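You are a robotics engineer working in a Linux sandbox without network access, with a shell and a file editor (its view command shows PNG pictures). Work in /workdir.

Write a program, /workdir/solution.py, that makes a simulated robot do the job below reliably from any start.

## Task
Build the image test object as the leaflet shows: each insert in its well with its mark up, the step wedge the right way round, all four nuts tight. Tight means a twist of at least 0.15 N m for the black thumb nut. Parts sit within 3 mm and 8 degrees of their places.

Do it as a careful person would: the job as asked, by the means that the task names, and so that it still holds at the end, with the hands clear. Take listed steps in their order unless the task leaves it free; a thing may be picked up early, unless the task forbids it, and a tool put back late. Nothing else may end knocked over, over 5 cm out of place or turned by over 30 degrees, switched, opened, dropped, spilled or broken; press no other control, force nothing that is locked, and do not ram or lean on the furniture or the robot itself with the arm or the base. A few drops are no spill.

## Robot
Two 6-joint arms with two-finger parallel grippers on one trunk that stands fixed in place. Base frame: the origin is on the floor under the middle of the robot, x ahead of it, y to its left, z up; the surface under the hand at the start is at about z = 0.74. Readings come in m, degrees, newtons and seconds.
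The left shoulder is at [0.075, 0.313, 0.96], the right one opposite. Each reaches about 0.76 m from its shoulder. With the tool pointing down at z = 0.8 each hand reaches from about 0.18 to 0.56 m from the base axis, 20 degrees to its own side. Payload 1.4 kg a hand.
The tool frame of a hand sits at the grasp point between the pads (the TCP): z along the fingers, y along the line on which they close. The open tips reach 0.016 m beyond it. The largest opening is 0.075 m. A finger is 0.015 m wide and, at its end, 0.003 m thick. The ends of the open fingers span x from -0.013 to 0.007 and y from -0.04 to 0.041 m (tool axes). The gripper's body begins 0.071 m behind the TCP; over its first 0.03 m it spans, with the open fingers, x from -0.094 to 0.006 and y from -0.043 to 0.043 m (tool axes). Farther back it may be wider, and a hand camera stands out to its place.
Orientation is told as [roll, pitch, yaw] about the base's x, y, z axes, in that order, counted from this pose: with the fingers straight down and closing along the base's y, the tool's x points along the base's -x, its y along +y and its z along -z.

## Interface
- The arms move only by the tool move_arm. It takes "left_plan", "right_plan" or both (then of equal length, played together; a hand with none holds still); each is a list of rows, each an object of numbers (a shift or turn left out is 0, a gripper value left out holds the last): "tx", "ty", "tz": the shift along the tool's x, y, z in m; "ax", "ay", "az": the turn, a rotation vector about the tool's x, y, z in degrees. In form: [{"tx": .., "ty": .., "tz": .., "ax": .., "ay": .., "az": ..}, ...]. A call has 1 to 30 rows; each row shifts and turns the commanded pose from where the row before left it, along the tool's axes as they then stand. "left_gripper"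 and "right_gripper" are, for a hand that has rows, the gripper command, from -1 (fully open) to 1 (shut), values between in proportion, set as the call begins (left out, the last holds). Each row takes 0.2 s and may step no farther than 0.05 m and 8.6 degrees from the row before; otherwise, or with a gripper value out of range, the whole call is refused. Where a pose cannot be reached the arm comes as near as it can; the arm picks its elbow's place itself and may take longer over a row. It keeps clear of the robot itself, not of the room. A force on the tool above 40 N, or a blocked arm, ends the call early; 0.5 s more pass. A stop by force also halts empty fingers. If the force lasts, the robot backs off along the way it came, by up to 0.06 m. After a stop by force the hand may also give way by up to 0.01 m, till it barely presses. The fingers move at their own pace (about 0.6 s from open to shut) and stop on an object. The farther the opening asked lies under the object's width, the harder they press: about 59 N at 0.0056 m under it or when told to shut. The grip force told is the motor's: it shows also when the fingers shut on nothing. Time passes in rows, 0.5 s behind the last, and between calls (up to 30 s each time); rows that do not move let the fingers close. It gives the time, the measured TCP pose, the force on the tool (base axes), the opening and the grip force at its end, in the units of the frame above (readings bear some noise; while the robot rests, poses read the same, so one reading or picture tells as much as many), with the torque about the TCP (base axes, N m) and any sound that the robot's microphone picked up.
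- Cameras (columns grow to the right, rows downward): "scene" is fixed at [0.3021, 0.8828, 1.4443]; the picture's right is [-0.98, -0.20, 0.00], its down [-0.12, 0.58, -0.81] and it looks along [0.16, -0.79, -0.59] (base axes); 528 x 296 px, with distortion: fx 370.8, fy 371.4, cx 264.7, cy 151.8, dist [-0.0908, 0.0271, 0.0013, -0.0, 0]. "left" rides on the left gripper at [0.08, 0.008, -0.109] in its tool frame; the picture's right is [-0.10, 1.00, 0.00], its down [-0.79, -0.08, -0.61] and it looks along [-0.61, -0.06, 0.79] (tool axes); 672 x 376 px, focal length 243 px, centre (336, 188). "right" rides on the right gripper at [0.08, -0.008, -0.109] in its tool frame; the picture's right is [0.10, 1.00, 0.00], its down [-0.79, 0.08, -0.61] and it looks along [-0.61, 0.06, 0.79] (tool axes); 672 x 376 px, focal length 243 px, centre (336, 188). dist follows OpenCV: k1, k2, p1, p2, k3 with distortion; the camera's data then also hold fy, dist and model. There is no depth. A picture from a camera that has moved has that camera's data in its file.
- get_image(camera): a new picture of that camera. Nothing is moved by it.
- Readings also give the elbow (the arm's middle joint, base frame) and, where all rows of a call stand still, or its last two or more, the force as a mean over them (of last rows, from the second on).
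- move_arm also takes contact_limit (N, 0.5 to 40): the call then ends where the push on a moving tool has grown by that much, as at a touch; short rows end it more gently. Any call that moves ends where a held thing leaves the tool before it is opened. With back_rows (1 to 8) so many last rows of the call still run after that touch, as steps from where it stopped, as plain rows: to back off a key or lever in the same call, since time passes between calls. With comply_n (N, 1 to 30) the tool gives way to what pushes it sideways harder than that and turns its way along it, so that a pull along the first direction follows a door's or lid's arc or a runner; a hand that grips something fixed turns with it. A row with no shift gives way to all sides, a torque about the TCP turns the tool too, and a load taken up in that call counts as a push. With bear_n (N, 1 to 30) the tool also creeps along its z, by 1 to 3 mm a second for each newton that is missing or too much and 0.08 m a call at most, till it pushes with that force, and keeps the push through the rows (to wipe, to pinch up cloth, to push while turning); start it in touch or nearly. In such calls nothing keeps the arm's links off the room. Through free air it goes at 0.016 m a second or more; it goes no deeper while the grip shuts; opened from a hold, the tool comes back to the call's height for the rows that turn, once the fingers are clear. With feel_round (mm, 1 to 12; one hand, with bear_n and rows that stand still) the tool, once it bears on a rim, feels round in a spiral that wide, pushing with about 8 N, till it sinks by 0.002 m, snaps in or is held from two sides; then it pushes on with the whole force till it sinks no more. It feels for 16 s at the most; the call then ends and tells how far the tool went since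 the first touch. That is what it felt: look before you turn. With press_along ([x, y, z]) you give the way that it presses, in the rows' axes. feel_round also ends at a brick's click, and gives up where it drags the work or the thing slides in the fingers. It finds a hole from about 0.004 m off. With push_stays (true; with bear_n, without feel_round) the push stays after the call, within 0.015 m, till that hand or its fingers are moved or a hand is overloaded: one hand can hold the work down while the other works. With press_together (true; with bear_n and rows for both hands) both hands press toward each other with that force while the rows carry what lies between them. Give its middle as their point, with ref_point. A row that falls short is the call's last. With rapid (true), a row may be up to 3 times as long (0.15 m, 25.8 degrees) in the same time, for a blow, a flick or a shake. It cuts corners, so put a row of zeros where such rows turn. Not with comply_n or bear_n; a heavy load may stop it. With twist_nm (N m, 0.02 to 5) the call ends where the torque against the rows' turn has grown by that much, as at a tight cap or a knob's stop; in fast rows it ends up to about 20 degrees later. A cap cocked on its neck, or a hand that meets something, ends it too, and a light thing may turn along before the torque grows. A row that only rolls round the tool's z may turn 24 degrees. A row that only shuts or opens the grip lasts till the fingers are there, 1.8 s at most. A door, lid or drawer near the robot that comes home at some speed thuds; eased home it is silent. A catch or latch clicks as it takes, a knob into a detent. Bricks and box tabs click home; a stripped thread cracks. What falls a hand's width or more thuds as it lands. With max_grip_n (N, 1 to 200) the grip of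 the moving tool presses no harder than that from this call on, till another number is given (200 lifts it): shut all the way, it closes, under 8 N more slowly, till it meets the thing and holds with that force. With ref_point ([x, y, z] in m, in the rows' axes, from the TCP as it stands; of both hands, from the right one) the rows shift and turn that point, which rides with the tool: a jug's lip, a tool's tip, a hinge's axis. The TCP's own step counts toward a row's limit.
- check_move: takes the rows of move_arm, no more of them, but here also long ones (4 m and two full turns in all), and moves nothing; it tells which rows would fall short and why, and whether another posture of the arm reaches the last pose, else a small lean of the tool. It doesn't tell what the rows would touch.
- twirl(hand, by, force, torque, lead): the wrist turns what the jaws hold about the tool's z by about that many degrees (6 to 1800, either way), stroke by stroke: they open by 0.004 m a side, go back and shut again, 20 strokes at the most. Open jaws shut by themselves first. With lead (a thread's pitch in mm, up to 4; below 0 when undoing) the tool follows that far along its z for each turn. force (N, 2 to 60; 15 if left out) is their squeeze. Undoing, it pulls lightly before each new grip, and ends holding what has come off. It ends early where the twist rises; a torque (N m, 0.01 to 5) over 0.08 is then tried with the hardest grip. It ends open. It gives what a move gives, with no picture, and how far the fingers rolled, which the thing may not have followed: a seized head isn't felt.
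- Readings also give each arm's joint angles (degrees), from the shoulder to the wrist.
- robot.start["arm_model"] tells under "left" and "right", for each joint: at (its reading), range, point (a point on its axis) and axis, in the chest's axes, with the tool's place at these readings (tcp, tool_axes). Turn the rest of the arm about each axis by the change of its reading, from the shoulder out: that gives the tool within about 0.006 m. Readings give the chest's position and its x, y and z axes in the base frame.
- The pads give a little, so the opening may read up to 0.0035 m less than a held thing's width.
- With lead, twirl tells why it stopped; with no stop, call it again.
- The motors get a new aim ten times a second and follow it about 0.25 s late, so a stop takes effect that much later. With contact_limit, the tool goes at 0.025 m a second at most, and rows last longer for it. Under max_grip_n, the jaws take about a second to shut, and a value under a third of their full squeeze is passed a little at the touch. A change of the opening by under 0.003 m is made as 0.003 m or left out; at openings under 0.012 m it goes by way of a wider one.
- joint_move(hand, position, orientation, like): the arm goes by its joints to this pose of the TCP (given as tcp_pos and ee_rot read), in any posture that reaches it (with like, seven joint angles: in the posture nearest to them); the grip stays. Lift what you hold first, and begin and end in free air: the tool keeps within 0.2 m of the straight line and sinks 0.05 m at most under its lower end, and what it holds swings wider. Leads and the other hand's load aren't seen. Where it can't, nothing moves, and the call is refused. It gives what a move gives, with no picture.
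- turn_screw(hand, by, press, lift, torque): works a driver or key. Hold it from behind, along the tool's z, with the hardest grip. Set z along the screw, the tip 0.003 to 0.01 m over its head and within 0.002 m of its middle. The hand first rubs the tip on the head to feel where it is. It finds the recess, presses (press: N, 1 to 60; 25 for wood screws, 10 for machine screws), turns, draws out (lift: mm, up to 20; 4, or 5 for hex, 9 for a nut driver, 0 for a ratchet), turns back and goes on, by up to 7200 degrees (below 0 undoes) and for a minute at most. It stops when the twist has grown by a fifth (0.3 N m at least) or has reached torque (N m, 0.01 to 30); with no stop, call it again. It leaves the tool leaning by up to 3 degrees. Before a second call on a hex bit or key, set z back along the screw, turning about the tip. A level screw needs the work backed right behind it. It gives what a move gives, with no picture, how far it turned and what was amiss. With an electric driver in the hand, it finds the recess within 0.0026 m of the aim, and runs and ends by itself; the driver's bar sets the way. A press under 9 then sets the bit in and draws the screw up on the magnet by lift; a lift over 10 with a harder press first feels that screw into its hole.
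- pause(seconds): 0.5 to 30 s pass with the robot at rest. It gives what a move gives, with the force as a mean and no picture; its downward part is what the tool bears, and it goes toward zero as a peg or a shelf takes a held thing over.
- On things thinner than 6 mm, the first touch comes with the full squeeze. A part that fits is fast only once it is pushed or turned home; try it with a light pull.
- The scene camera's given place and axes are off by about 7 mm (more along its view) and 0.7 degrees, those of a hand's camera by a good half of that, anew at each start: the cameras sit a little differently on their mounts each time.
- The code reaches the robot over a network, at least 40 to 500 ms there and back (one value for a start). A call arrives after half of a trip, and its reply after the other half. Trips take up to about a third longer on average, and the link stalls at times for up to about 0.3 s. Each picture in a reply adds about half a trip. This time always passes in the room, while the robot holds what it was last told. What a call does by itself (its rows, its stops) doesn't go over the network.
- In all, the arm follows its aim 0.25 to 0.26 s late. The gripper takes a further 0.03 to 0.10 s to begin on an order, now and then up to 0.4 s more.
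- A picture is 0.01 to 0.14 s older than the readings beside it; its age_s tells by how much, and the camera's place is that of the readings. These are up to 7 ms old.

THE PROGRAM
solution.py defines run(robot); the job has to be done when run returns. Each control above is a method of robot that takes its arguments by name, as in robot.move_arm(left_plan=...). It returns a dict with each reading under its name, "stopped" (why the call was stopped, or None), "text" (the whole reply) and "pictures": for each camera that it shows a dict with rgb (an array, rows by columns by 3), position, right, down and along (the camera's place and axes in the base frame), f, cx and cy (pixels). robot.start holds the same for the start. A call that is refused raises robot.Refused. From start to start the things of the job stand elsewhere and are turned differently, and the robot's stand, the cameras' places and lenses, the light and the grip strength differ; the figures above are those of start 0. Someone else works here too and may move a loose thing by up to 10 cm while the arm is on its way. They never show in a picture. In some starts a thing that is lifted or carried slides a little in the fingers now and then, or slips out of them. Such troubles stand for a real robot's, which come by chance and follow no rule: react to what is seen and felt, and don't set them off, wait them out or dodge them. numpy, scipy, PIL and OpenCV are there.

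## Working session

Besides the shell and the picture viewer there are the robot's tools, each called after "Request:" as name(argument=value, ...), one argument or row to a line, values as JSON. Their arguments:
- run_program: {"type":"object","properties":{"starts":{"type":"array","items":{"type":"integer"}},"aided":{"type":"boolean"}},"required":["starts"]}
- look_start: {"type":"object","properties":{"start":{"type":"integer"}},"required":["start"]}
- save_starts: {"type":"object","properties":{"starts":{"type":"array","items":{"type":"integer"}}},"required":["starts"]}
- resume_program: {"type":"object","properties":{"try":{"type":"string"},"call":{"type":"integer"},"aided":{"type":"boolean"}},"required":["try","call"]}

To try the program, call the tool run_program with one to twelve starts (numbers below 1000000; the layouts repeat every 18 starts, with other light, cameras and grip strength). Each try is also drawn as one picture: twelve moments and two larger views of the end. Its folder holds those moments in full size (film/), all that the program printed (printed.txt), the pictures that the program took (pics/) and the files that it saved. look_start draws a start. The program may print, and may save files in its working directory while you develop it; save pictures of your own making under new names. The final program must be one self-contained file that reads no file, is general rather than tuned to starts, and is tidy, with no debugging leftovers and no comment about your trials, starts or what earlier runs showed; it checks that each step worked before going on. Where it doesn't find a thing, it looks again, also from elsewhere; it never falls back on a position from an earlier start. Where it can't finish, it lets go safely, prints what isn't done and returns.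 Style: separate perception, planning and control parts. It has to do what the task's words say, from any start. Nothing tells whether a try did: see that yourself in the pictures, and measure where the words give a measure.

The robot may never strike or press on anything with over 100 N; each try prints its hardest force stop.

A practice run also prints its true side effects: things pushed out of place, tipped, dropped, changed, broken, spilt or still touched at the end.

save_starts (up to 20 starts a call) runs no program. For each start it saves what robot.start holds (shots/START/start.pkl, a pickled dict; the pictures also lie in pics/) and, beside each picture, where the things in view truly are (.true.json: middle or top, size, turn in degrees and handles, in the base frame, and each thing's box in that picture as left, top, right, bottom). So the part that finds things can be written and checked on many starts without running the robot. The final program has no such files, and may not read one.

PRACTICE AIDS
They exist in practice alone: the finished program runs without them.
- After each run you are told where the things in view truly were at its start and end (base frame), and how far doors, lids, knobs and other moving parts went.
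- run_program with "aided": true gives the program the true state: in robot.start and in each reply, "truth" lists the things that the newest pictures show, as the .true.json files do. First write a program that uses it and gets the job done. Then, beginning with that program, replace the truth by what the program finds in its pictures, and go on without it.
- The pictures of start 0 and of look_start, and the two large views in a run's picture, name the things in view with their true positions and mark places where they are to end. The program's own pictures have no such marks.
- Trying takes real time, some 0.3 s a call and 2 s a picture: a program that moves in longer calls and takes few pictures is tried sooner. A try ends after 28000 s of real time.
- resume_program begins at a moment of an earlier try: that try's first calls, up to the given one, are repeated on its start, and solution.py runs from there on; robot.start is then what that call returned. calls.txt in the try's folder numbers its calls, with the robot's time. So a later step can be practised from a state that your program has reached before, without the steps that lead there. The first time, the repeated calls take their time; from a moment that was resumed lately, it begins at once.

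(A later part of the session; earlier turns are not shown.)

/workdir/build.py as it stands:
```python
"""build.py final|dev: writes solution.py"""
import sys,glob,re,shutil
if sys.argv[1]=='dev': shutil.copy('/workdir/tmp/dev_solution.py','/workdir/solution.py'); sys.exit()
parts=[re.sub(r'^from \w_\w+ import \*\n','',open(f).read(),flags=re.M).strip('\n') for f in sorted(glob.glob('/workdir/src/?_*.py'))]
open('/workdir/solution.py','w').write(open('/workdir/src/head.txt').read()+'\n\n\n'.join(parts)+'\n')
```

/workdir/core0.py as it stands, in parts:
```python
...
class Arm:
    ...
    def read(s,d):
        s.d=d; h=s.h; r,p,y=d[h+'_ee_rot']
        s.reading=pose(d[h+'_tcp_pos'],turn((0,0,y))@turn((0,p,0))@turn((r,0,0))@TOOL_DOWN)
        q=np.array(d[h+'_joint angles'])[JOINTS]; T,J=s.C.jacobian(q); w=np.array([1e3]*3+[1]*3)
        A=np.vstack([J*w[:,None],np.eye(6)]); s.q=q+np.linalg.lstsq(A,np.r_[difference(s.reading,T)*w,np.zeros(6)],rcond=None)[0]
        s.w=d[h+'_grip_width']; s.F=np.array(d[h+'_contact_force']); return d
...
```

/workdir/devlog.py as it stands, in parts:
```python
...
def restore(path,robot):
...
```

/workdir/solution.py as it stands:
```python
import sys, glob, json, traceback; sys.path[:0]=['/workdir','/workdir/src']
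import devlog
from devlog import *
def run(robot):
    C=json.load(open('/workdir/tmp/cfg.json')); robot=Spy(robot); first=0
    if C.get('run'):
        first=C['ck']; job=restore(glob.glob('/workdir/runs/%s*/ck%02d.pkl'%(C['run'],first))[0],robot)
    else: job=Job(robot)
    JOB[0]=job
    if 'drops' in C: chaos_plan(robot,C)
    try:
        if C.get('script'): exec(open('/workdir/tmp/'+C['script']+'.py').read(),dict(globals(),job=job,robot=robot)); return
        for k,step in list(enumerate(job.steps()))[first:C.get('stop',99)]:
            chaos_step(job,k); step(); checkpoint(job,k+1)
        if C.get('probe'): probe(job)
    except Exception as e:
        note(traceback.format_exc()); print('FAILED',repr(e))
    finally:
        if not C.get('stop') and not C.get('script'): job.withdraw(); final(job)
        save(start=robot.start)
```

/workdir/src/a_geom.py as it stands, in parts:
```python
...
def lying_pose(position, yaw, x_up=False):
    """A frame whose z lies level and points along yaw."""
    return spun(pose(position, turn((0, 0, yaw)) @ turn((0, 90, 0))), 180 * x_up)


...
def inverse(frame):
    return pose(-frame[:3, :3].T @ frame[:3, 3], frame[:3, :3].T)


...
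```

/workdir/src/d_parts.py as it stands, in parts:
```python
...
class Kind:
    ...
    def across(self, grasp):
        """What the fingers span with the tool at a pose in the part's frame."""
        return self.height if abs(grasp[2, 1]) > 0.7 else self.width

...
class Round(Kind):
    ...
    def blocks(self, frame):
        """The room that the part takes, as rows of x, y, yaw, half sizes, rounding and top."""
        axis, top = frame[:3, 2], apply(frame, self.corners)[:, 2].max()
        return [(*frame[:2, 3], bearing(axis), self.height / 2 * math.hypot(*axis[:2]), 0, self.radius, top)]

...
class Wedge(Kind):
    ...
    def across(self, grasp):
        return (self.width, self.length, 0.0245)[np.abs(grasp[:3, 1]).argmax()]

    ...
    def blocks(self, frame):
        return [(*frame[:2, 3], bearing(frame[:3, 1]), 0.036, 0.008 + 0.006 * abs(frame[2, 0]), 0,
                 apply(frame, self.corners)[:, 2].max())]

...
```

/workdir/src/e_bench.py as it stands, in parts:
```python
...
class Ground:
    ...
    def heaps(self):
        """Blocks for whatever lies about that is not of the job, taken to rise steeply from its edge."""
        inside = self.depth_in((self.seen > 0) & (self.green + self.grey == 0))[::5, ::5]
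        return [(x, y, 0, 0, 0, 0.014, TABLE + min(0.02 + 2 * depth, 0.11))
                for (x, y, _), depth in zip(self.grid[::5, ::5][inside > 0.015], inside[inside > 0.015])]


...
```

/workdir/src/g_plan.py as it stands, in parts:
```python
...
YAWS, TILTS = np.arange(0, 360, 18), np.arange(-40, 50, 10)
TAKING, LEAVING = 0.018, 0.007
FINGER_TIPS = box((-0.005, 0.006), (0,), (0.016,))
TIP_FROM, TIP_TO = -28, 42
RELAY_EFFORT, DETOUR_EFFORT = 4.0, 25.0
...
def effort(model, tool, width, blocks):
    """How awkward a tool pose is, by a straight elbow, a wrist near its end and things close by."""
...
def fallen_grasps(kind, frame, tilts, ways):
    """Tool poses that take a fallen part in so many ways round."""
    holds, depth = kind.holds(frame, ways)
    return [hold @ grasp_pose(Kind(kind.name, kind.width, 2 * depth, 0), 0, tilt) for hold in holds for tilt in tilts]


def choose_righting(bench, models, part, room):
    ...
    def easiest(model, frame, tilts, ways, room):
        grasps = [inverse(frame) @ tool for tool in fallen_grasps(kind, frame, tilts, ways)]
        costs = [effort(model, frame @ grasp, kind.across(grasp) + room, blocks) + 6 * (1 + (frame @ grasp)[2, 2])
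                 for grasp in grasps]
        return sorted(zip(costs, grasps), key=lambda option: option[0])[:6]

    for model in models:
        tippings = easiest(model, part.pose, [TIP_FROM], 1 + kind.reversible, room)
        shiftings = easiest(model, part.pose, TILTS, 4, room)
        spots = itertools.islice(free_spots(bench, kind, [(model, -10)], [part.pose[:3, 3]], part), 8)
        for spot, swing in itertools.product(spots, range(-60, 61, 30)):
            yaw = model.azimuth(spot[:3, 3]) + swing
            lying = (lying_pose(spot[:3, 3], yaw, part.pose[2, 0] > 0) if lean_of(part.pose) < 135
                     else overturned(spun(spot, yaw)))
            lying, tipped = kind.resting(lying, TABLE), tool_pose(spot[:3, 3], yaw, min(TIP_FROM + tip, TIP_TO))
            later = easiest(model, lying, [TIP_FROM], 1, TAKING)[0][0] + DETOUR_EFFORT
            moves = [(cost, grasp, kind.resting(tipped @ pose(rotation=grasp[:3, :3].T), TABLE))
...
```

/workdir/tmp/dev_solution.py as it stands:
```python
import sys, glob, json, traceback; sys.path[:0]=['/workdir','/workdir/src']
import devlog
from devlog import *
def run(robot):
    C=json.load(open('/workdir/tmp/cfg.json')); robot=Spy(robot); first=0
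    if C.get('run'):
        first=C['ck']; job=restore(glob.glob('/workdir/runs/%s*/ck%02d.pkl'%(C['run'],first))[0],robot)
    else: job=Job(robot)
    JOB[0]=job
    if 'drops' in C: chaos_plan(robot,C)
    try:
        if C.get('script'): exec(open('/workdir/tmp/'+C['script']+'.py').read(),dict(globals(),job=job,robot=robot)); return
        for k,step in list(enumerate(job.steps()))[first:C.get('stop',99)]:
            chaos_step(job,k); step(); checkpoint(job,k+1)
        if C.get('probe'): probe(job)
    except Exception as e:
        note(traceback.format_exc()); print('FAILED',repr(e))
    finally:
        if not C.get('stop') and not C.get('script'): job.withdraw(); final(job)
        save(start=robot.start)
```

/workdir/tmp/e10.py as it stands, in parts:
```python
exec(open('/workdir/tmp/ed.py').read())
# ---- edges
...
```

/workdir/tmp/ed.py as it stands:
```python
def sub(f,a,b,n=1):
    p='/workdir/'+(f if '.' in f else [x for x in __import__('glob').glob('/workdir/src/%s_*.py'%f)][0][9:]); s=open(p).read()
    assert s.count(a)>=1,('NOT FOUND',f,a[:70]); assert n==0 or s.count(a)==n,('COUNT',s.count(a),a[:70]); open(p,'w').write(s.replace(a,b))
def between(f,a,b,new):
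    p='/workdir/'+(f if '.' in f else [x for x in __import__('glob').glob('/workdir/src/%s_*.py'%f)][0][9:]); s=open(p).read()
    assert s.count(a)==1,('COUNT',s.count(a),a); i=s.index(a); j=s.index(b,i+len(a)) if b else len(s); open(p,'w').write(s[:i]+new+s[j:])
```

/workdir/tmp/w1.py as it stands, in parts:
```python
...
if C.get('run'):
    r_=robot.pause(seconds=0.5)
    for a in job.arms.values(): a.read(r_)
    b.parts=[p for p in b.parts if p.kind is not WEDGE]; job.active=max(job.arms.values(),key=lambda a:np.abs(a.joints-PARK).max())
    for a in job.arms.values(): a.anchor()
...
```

```bash
cd /workdir; cat tmp/x14.py tmp/x13.py tmp/xc.py | cut -c1-260; cat xs; cat runs/061_start400014/printed.txt | head; ls runs/061_start400014 runs/060_*|head -40
```

```text
import json
C=json.load(open('/workdir/tmp/cfg.json')); rng=np.random.default_rng(int(sum(p['rgb'].sum() for p in robot.start['pictures'].values())))
bench=job.bench; seat=bench.seats[15+C.get('nut',0)]
def state():
    robot.get_image(camera='scene'); tp=truth_plate(); T=list(LAST['get_image'].get('truth') or [])
    ys=np.full(9,np.nan)
    def fill(T):
        for t in T:
            for i,s in enumerate(leaflet()[:9]):
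                if kind_of(t) is s.kind and np.linalg.norm(apply(inverse(tp),t['centre'])-s.frame[:3,3])<.008: ys[i]=t['yaw']-yaw_of(tp)
    fill(T)
    if np.isnan(ys).any(): robot.get_image(camera=arm.hand); tp=truth_plate(); fill(LAST['get_image'].get('truth') or [])
    return tp,ys

def dy(a,b):
    d=np.array([abs(wrap(v)) for v in b[1]-a[1]]); return '%d %d'%(np.nanmax(d),np.nansum(d))
if not C.get('run'):
    for k,step in list(enumerate(job.steps()))[:16]: step()
    checkpoint(job,16)
job.bring_plate()
for _ in range(6):
    try:
        arm,spot=job.take(seat)
        if spot is None: break
        job.set_down(arm,spot)
    except Setback as e: job.recover(seat)
tool0=job.seated_tool(arm,seat)
tool=lambda rise=0.: rolls(tool0(rise),bench.plate@seat.frame,-30)[-1]
high=max(OVER_STUDS-seat.frame[2,3]+NUT.height/2,seat.depth+0.009)
where=lambda:'%.1f %.1f %.1f'%tuple((arm.tool-tool(seat.depth))[:3,3]*1e3)
RISES=(2.5,1,-0.5,-1.5,-2,-2,-2,-2); DEPTHS=np.array([0,0,0,1,4,7,10,11])/1000

def needed(goal):
    J=arm.model.chain.jacobian(arm.joints+arm.model.offsets)[1][:3]; step=np.zeros(6)
    step[[1,3,4]]=np.linalg.solve(J[:,[1,3,4]],(goal-arm.tool)[:3,3]); return step
def aim(goal):
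    out=[]
    for _ in range(5):
        step=needed(goal); out.append(step[3:5].round(2).tolist()); step[1]=0; step[np.abs(step)<.13]=0
        if not step.any() or len(out)==5: break
        arm.play([arm.joints+step],free=True)
    note('Z',out)
def held_down():
    before=arm.tool; arm.slide(shifted(before,0.012*UP),pace=0.006)
    return arm.tool[2,3]-before[2,3]<0.0043+0.001*arm.load,before
grip0=arm.grip.copy()
for n in range(C['n']):
  for var in rng.permutation(list(C['vars'])):
    try:
        job.approach(arm,lambda:tool(high))
        A=-130; frame=bench.plate@seat.frame
        inward=bearing((bench.plate-frame)[:2,3])+{'I':0,'O':180,'P':90,'Q':-90}[var]
        def T(r):
            pivot=pose(frame[:3,3]+UP*(r-NUT.height/2))
            return pivot@pose(rotation=turn(C['lean']*np.cross(UP,heading(inward))))@inverse(pivot)@tool(r)
        light=dict(max_grip_n=C['light'],width=0.0) if var in 'LM' else {}
        arm.slide(T(seat.depth+0.007),T(seat.depth+0.004),free=True,**light)
        if var in 'JM': aim(T(seat.depth))
        s0=state(); w0=where()
        if var in 'IOPQ': arm.press([T(seat.depth+r/1000) for r in RISES],DEPTHS)
        if var=='L': arm.press([T(seat.depth+r/1000) for r in (3,2,1,0,-1,-2)],np.zeros(6))
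        if var in 'JM':
            step=needed(T(seat.depth-.002))*np.eye(6)[1]; arm.play([arm.joints+step*k/6 for k in range(1,7)],relax=False)
        s1=state(); w1=where(); g=arm.reply[arm.hand+'_gripper_force']
        if light: arm.close()
        rs=rolls(tool(arm.tool[2,3]-tool()[2,3]),frame,A)
        arm.press(rs,0.011,rapid=True)
        threaded,before=held_down()
        s2=state()
        note('X',var,n,w0,w1,dy(s0,s1),dy(s1,s2),int(threaded),g,'%.1f'%(180-lean_of(arm.tool)))
        if threaded:
            arm.slide(before); part=arm.held; arm.release(NUT_OPENING); bench.filled.append(seat); arm.rise(.028); job.find_plate(arm); bench.filled.remove(seat)
            arm.grip=grip0.copy(); frame=bench.plate@seat.frame; goal=rolls(tool(seat.depth-.002),frame,A)[-1]
            arm.slide(shifted(goal,.02*UP),goal,free=True); arm.close(); arm.held=part
            arm.press(rolls(arm.tool,frame,30-A),0.0,rapid=True)
            if held_down()[0]: note('Y stuck'); raise KeyError
    except Setback as e:
        note('Y',e)
        if not arm.holds(NUT.width): raise
import json
C=json.load(open('/workdir/tmp/cfg.json')); rng=np.random.default_rng(int(sum(p['rgb'].sum() for p in robot.start['pictures'].values())))
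bench=job.bench; seat=bench.seats[15+C.get('nut',0)]
def state():
    robot.get_image(camera='scene'); tp=truth_plate(); T=list(LAST['get_image'].get('truth') or [])
    ys=np.full(9,np.nan)
    def fill(T):
        for t in T:
            for i,s in enumerate(leaflet()[:9]):
                if kind_of(t) is s.kind and np.linalg.norm(apply(inverse(tp),t['centre'])-s.frame[:3,3])<.008: ys[i]=t['yaw']-yaw_of(tp)
    fill(T)
    if np.isnan(ys).any(): robot.get_image(camera=arm.hand); tp=truth_plate(); fill(LAST['get_image'].get('truth') or [])
    return tp,ys

def dy(a,b):
    d=np.array([abs(wrap(v)) for v in b[1]-a[1]]); return '%d %d'%(np.nanmax(d),np.nansum(d))
if not C.get('run'):
    for k,step in list(enumerate(job.steps()))[:16]: step()
    checkpoint(job,16)
job.bring_plate()
for _ in range(6):
    try:
        arm,spot=job.take(seat)
        if spot is None: break
        job.set_down(arm,spot)
    except Setback as e: job.recover(seat)
tool0=job.seated_tool(arm,seat)
tool=lambda rise=0.: rolls(tool0(rise),bench.plate@seat.frame,-30)[-1]
high=max(OVER_STUDS-seat.frame[2,3]+NUT.height/2,seat.depth+0.009)
where=lambda:'%.1f %.1f %.1f'%tuple((arm.tool-tool(seat.depth))[:3,3]*1e3)
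RISES=(2.5,1,-0.5,-1.5,-2,-2,-2,-2); DEPTHS=np.array([0,0,0,1,4,7,10,11])/1000

def needed(goal):
    J=arm.model.chain.jacobian(arm.joints+arm.model.offsets)[1][:3]; step=np.zeros(6)
    step[[1,3,4]]=np.linalg.solve(J[:,[1,3,4]],(goal-arm.tool)[:3,3]); return step
def aim(goal):
    out=[]
    for _ in range(5):
        step=needed(goal); out.append(step[3:5].round(2).tolist()); step[1]=0; step[np.abs(step)<.13]=0
        if not step.any() or len(out)==5: break
        arm.play([arm.joints+step],free=True)
    note('Z',out)
def held_down():
    before=arm.tool; arm.slide(shifted(before,0.012*UP),pace=0.006)
    return arm.tool[2,3]-before[2,3]<0.0043+0.001*arm.load,before
grip0=arm.grip.copy()
for n in range(C['n']):
  for var in rng.permutation(list(C['vars'])):
    try:
        job.approach(arm,lambda:tool(high))
        A=-100; T=tool; frame=bench.plate@seat.frame
        light=dict(max_grip_n=C['light'],width=0.0) if var in 'LM' else {}
        arm.slide(T(seat.depth+0.007),T(seat.depth+0.004),free=True,**light)
        if var in 'JM': aim(T(seat.depth))
        s0=state(); w0=where()
        if var=='A': arm.press([T(seat.depth+r/1000) for r in RISES],DEPTHS)
        if var=='L': arm.press([T(seat.depth+r/1000) for r in (3,2,1,0,-1,-2)],np.zeros(6))
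        if var in 'JM':
            step=needed(T(seat.depth-.002))*np.eye(6)[1]; arm.play([arm.joints+step*k/6 for k in range(1,7)],relax=False)
        s1=state(); w1=where(); g=arm.reply[arm.hand+'_gripper_force']
        if light: arm.close()
        rs=rolls(T(arm.tool[2,3]-tool()[2,3]),frame,A)
        arm.press(rs,0.011,rapid=True)
        threaded,before=held_down()
        s2=state()
        note('X',var,n,w0,w1,dy(s0,s1),dy(s1,s2),int(threaded),g,'%.1f'%(180-lean_of(arm.tool)))
        if threaded:
            arm.slide(before); part=arm.held; arm.release(NUT_OPENING); bench.filled.append(seat); arm.rise(.028); job.find_plate(arm); bench.filled.remove(seat)
            arm.grip=grip0.copy(); frame=bench.plate@seat.frame; goal=rolls(tool(seat.depth-.002),frame,A)[-1]
            arm.slide(shifted(goal,.02*UP),goal,free=True); arm.close(); arm.held=part
            arm.press(rolls(arm.tool,frame,30-A),0.0,rapid=True)
            if held_down()[0]: note('Y stuck'); raise KeyError
    except Setback as e:
        note('Y',e)
        if not arm.holds(NUT.width): raise
import glob,pickle,numpy as np
np.set_printoptions(precision=2,suppress=True,linewidth=170)
S={'slide':[],'C':[]}
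for f in sorted(glob.glob('/workdir/runs/056*/log.pkl')):
    FR=pickle.load(open(f,'rb'))['fr']
    for a,b in zip(FR,FR[1:]):
        if b['t']=='trace<press' and len(b['path'])==7 and not b['k'].get('rapid'): S['C'].append(b)
        if b['t']=='trace<press' and a['k'].get('free') and a['t'].startswith('slide'): S['slide'].append(a)
for n,L in S.items():
    print(n,len(L))
    for j in range(6):
        rows=[]
        for e in L:
            d=np.diff(e['path'][:,j]); w=0
            for x in d:
                if abs(x)>.01: w=np.sign(x)
            run=0
            for x in d[::-1]:
                if x*w<-.01: break
                run+=x*w
            rows.append((run,(e['q'][j]-e['path'][-1,j])*(w or 1),np.diff(e['lags'][:,j])[0]/2))
        r=np.array(rows); out=[]
        for lo,hi in ((-1,.1),(.1,.3),(.3,.8),(.8,2),(2,99)):
            m=(r[:,0]>lo)&(r[:,0]<=hi)
            out.append('%3d %5.2f±%.2f'%(m.sum(),r[m,1].mean(),r[m,1].std()) if m.sum()>2 else ' '*14)
        print(' j%d band %.2f±%.2f'%(j,r[:,2].mean(),r[:,2].std()),' | '.join(out))
#!/bin/sh
grep -hE " [XYZ] |STOPPED|SOUND" /workdir/runs/$1*/dev.txt | grep -v "torque grew" | sed 's/  */ /g; s/\[ /[/g; s/ \]/]/g; s/^[^]]*\] //' | cut -c1-${2:-130}
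Trying again: the nut is not where it was.
The test object is built and its nuts are tight.
runs/060_start320110:
calls.txt
ck16.pkl
dev.txt
film.png
log.pkl
printed.txt
solution.py
views00.pkl
views01.pkl

runs/060_start70002:
calls.txt
ck16.pkl
dev.txt
film.png
log.pkl
printed.txt
solution.py
views00.pkl
views01.pkl

runs/060_start76053:
calls.txt
ck16.pkl
dev.txt
film.png
log.pkl
printed.txt
solution.py
views00.pkl
views01.pkl

runs/060_start92189:
calls.txt
ck16.pkl
dev.txt
film.png
log.pkl
printed.txt
```

```bash
cd /workdir; cat > tmp/y2.py <<'E'
import devlog
from devlog import *
import g_plan
class R_: pass
job=restore('/workdir/runs/067_start2/ck20.pkl',R_()); b=job.bench
b.parts=[p for p in b.parts if p.kind is not PLUG]; blocks=b.blocks()
print([np.round(h,2) for h in b.ground.heaps() if abs(h[1])<.15])
for kind in (PLUG,SPACER,BLUE,NUT):
 for x in (.6,.64,.67,.7):
  out=[]
  for yaw in range(0,90,15):
    f=lying_pose((x,.01,TABLE+kind.radius),yaw); r=[]
    for tilts in (TILTS,[50],[60],[70]):
        r.append(min(effort(m,t,kind.across(inverse(f)@t)+TAKING/2,blocks) for m in job.arms for t in fallen_grasps(kind,f,tilts,4)))
    out.append('/'.join('%.0f'%v if v<99 else '-' for v in r))
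  print(kind.name,x,out)
E
./r y2; grep -c . runs/067_start2/dev.txt
```

```text
[]
red plug 0.6 ['0/0/-/-', '0/0/-/-', '0/0/-/-', '0/0/-/-', '0/0/-/-', '0/0/-/-']
red plug 0.64 ['-/0/-/-', '-/0/-/-', '-/0/-/-', '-/0/-/-', '2/0/-/-', '3/0/-/-']
red plug 0.67 ['-/-/-/-', '-/2/-/-', '-/1/-/-', '-/2/-/-', '-/1/-/-', '-/1/-/-']
red plug 0.7 ['-/-/-/-', '-/-/-/-', '-/-/-/-', '-/-/-/-', '-/-/-/-', '-/-/-/-']
spacer 0.6 ['0/0/-/-', '0/0/-/-', '0/0/-/-', '0/0/-/-', '0/0/-/-', '0/0/-/-']
spacer 0.64 ['-/0/-/-', '-/0/-/-', '-/0/-/-', '-/0/-/-', '2/0/-/-', '3/0/-/-']
spacer 0.67 ['-/-/-/-', '-/2/-/-', '-/1/-/-', '-/2/-/-', '-/1/-/-', '-/1/-/-']
spacer 0.7 ['-/-/-/-', '-/-/-/-', '-/-/-/-', '-/-/-/-', '-/-/-/-', '-/-/-/-']
blue insert 0.6 ['0/0/-/-', '0/0/-/-', '0/0/-/-', '0/0/-/-', '0/0/-/-', '0/0/-/-']
blue insert 0.64 ['-/0/-/-', '-/0/-/-', '-/0/-/-', '-/0/-/-', '2/0/-/-', '3/0/-/-']
blue insert 0.67 ['-/-/-/-', '-/2/-/-', '-/1/-/-', '-/2/-/-', '-/1/-/-', '-/1/-/-']
blue insert 0.7 ['-/-/-/-', '-/-/-/-', '-/-/-/-', '-/-/-/-', '-/-/-/-', '-/-/-/-']
nut 0.6 ['0/0/-/-', '0/0/-/-', '0/0/-/-', '0/0/-/-', '0/0/-/-', '0/0/-/-']
nut 0.64 ['-/0/-/-', '-/0/-/-', '-/0/-/-', '-/0/-/-', '2/0/-/-', '3/0/-/-']
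nut 0.67 ['-/-/-/-', '-/2/-/-', '-/1/-/-', '-/2/-/-', '-/1/-/-', '-/1/-/-']
nut 0.7 ['-/-/-/-', '-/-/-/-', '-/-/-/-', '-/-/-/-', '-/-/-/-', '-/-/-/-']
947
```

```bash
cd /workdir; cat > tmp/e1.py <<'E'
exec(open('tmp/ed.py').read())
sub('g','TIP_FROM, TIP_TO = -28, 42','TIP_FROM, TIP_TO, UTMOST_TILT = -28, 42, 47')
sub('g','easiest(model, part.pose, TILTS, 4, room)','easiest(model, part.pose, [*TILTS, UTMOST_TILT], 4, room)')
sub('tmp/dev_solution.py',"    else: job=Job(robot)","        r_=robot.pause(seconds=0.5)\n        for a in job.arms.values(): a.read(r_)\n    else: job=Job(robot)")
E
python3 tmp/e1.py; echo '{"run":"067_start2","ck":20}' > tmp/cfg.json; python3 build.py dev; sed -n '686,691p' runs/067_start2/calls.txt
```

```text
686 1628.2 s get_image
687 1634.4 s move_arm
688 1634.6 s get_image
689 1639.5 s move_arm
690 1639.7 s get_image
691 1642.1 s move_arm
```

Request:
resume_program(
  try="067_start2",
  call=690,
  aided=true,
)

```text
start 2: the program ran to its end; ended at 1770 s after 60 calls; force stops 0; side effects: none; picture: runs/068_start2/film.png
truly, at the start (base frame, m): pink insert plate middle [0.537, 0.061, 0.766], turned -179.0 degrees; blue fibre insert middle [0.545, 0.29, 0.758], turned -90.0 degrees; yellow speck insert middle [0.649, 0.356, 0.758], turned -90.0 degrees; green mass insert middle [0.597, 0.224, 0.758], turned -90.0 degrees; green mass insert middle [0.649, 0.29, 0.758], turned -90.0 degrees; blue fibre insert middle [0.597, 0.356, 0.758], turned -90.0 degrees; yellow speck insert middle [0.545, 0.224, 0.758], turned -90.0 degrees; yellow speck insert middle [0.597, 0.29, 0.758], turned -90.0 degrees; green mass insert middle [0.545, 0.356, 0.758], turned -90.0 degrees; blue fibre insert middle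 [0.649, 0.224, 0.758], turned -90.0 degrees; step wedge middle [0.441, 0.254, 0.758], turned 0.0 degrees; clear cover plate middle [0.529, -0.175, 0.753], turned 5.0 degrees; red contrast plug middle [0.436, -0.292, 0.755], turned -85.0 degrees; white spacer middle [0.493, 0.224, 0.753], turned -90.0 degrees; black thumb nut middle [0.643, -0.273, 0.751], turned -85.0 degrees; black thumb nut middle [0.591, -0.277, 0.751], turned -85.0 degrees
truly, at the end (base frame, m): pink insert plate middle [0.356, 0.001, 0.766], turned 101.0 degrees; blue fibre insert middle [0.328, -0.059, 0.764], turned 100.0 degrees; yellow speck insert middle [0.403, -0.044, 0.764], turned -115.0 degrees; green mass insert middle [0.396, -0.007, 0.764], turned -167.0 degrees; blue fibre insert middle [0.388, 0.03, 0.764], turned -78.0 degrees; yellow speck insert middle [0.321, -0.021, 0.764], turned 172.0 degrees; green mass insert middle [0.365, -0.051, 0.764], turned -7.0 degrees; step wedge middle [0.345, 0.059, 0.764], turned 101.0 degrees; clear cover plate middle [0.355, 0.0, 0.788], turned 101.0 degrees; red contrast plug middle [0.355, 0.0, 0.795], turned 83.0 degrees; white spacer middle [0.425, -0.073, 0.77], turned -133.0 degrees; black thumb nut middle [0.425, -0.073, 0.791], turned 45.0 degrees; black thumb nut middle [0.319, -0.093, 0.791], turned 100.0 degrees; black thumb nut middle [0.393, 0.096, 0.791], turned -50.0 degrees; black thumb nut middle [0.286, 0.076, 0.791], turned 68.0 degrees; pink patient top middle [0.559, -0.454, 0.783], its own corners (two of the hem, then the upper outer ends) [[0.566, -0.547, 0.744], [0.538, -0.443, 0.742], [0.686, -0.534, 0.752], [0.498, -0.522, 0.741]], the middle of its top edge [0.59, -0.342, 0.744], 12% lying open
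```

```bash
cd /workdir; ./sl 068_start2 0 9999 | grep -E "grasp|confirm|close|X |PRINT|straddle|STOP" | cut -c1-150 | head -30; python3 build.py final; awk 'length>120' solution.py | wc -l; wc -l solution.py; python3 -m pyflakes solution.py 2>&1 | head; python3 -c "import ast;ast.parse(open('solution.py').read())"; rm -rf tmp/src_069; cp -r src tmp/src_069; cp solution.py tmp/solution_069.py
```

```text
[660] grasp 0 red plug [42.9 -29.9 75.5] ('R', 0, False)
[663] confirm red plug False d [0. 0. 0. 0. 0. 0.] err [-210.7 -311.6 2.6]
[663] PRINT Trying again: the red plug is not where it was.
[682] grasp 90 red plug [63.7 0.7 75.1] ('R', 90, array([35.2, -36.8]))
[684] confirm red plug True d [0.7 -0.6 0.4 -0.1 -0. 0.6] err [-2.5 -6.3 -0.5]
[685] move slide<straddle<take 8 miss [-1.1 -1.2 1.2 -0.3 0.3 -0.] w40.0 z761.0
[686] close w21.1 27.1
[691] grasp 90 red plug [35.4 -37.1 75.2] ('R', 62, array([32. , -46.4]))
[693] confirm red plug True d [8. -9.6 0.1 -0.1 0.1 -1.2] err [-7. -7.1 -0.1]
[694] move slide<straddle<take 8 miss [-1.7 -0. -1.6 -0. 0.2 -0.] w42.2 z759.8
[695] close w22.9 27.2
[701] grasp 0 red plug [31.9 -46.5 75.4] ('R', 0, False)
[703] confirm red plug True d [-2.4 3.8 -2.7 -0.1 0.1 0.] err [-6.1 -8.6 0.5]
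[704] move slide<straddle<take 7 miss [0.9 0.7 0.4 0. 0.1 -0.1] w42.2 z770.4
[705] close w22.6 26.3
0
2434 solution.py
python3.13: No module named pyflakes
```

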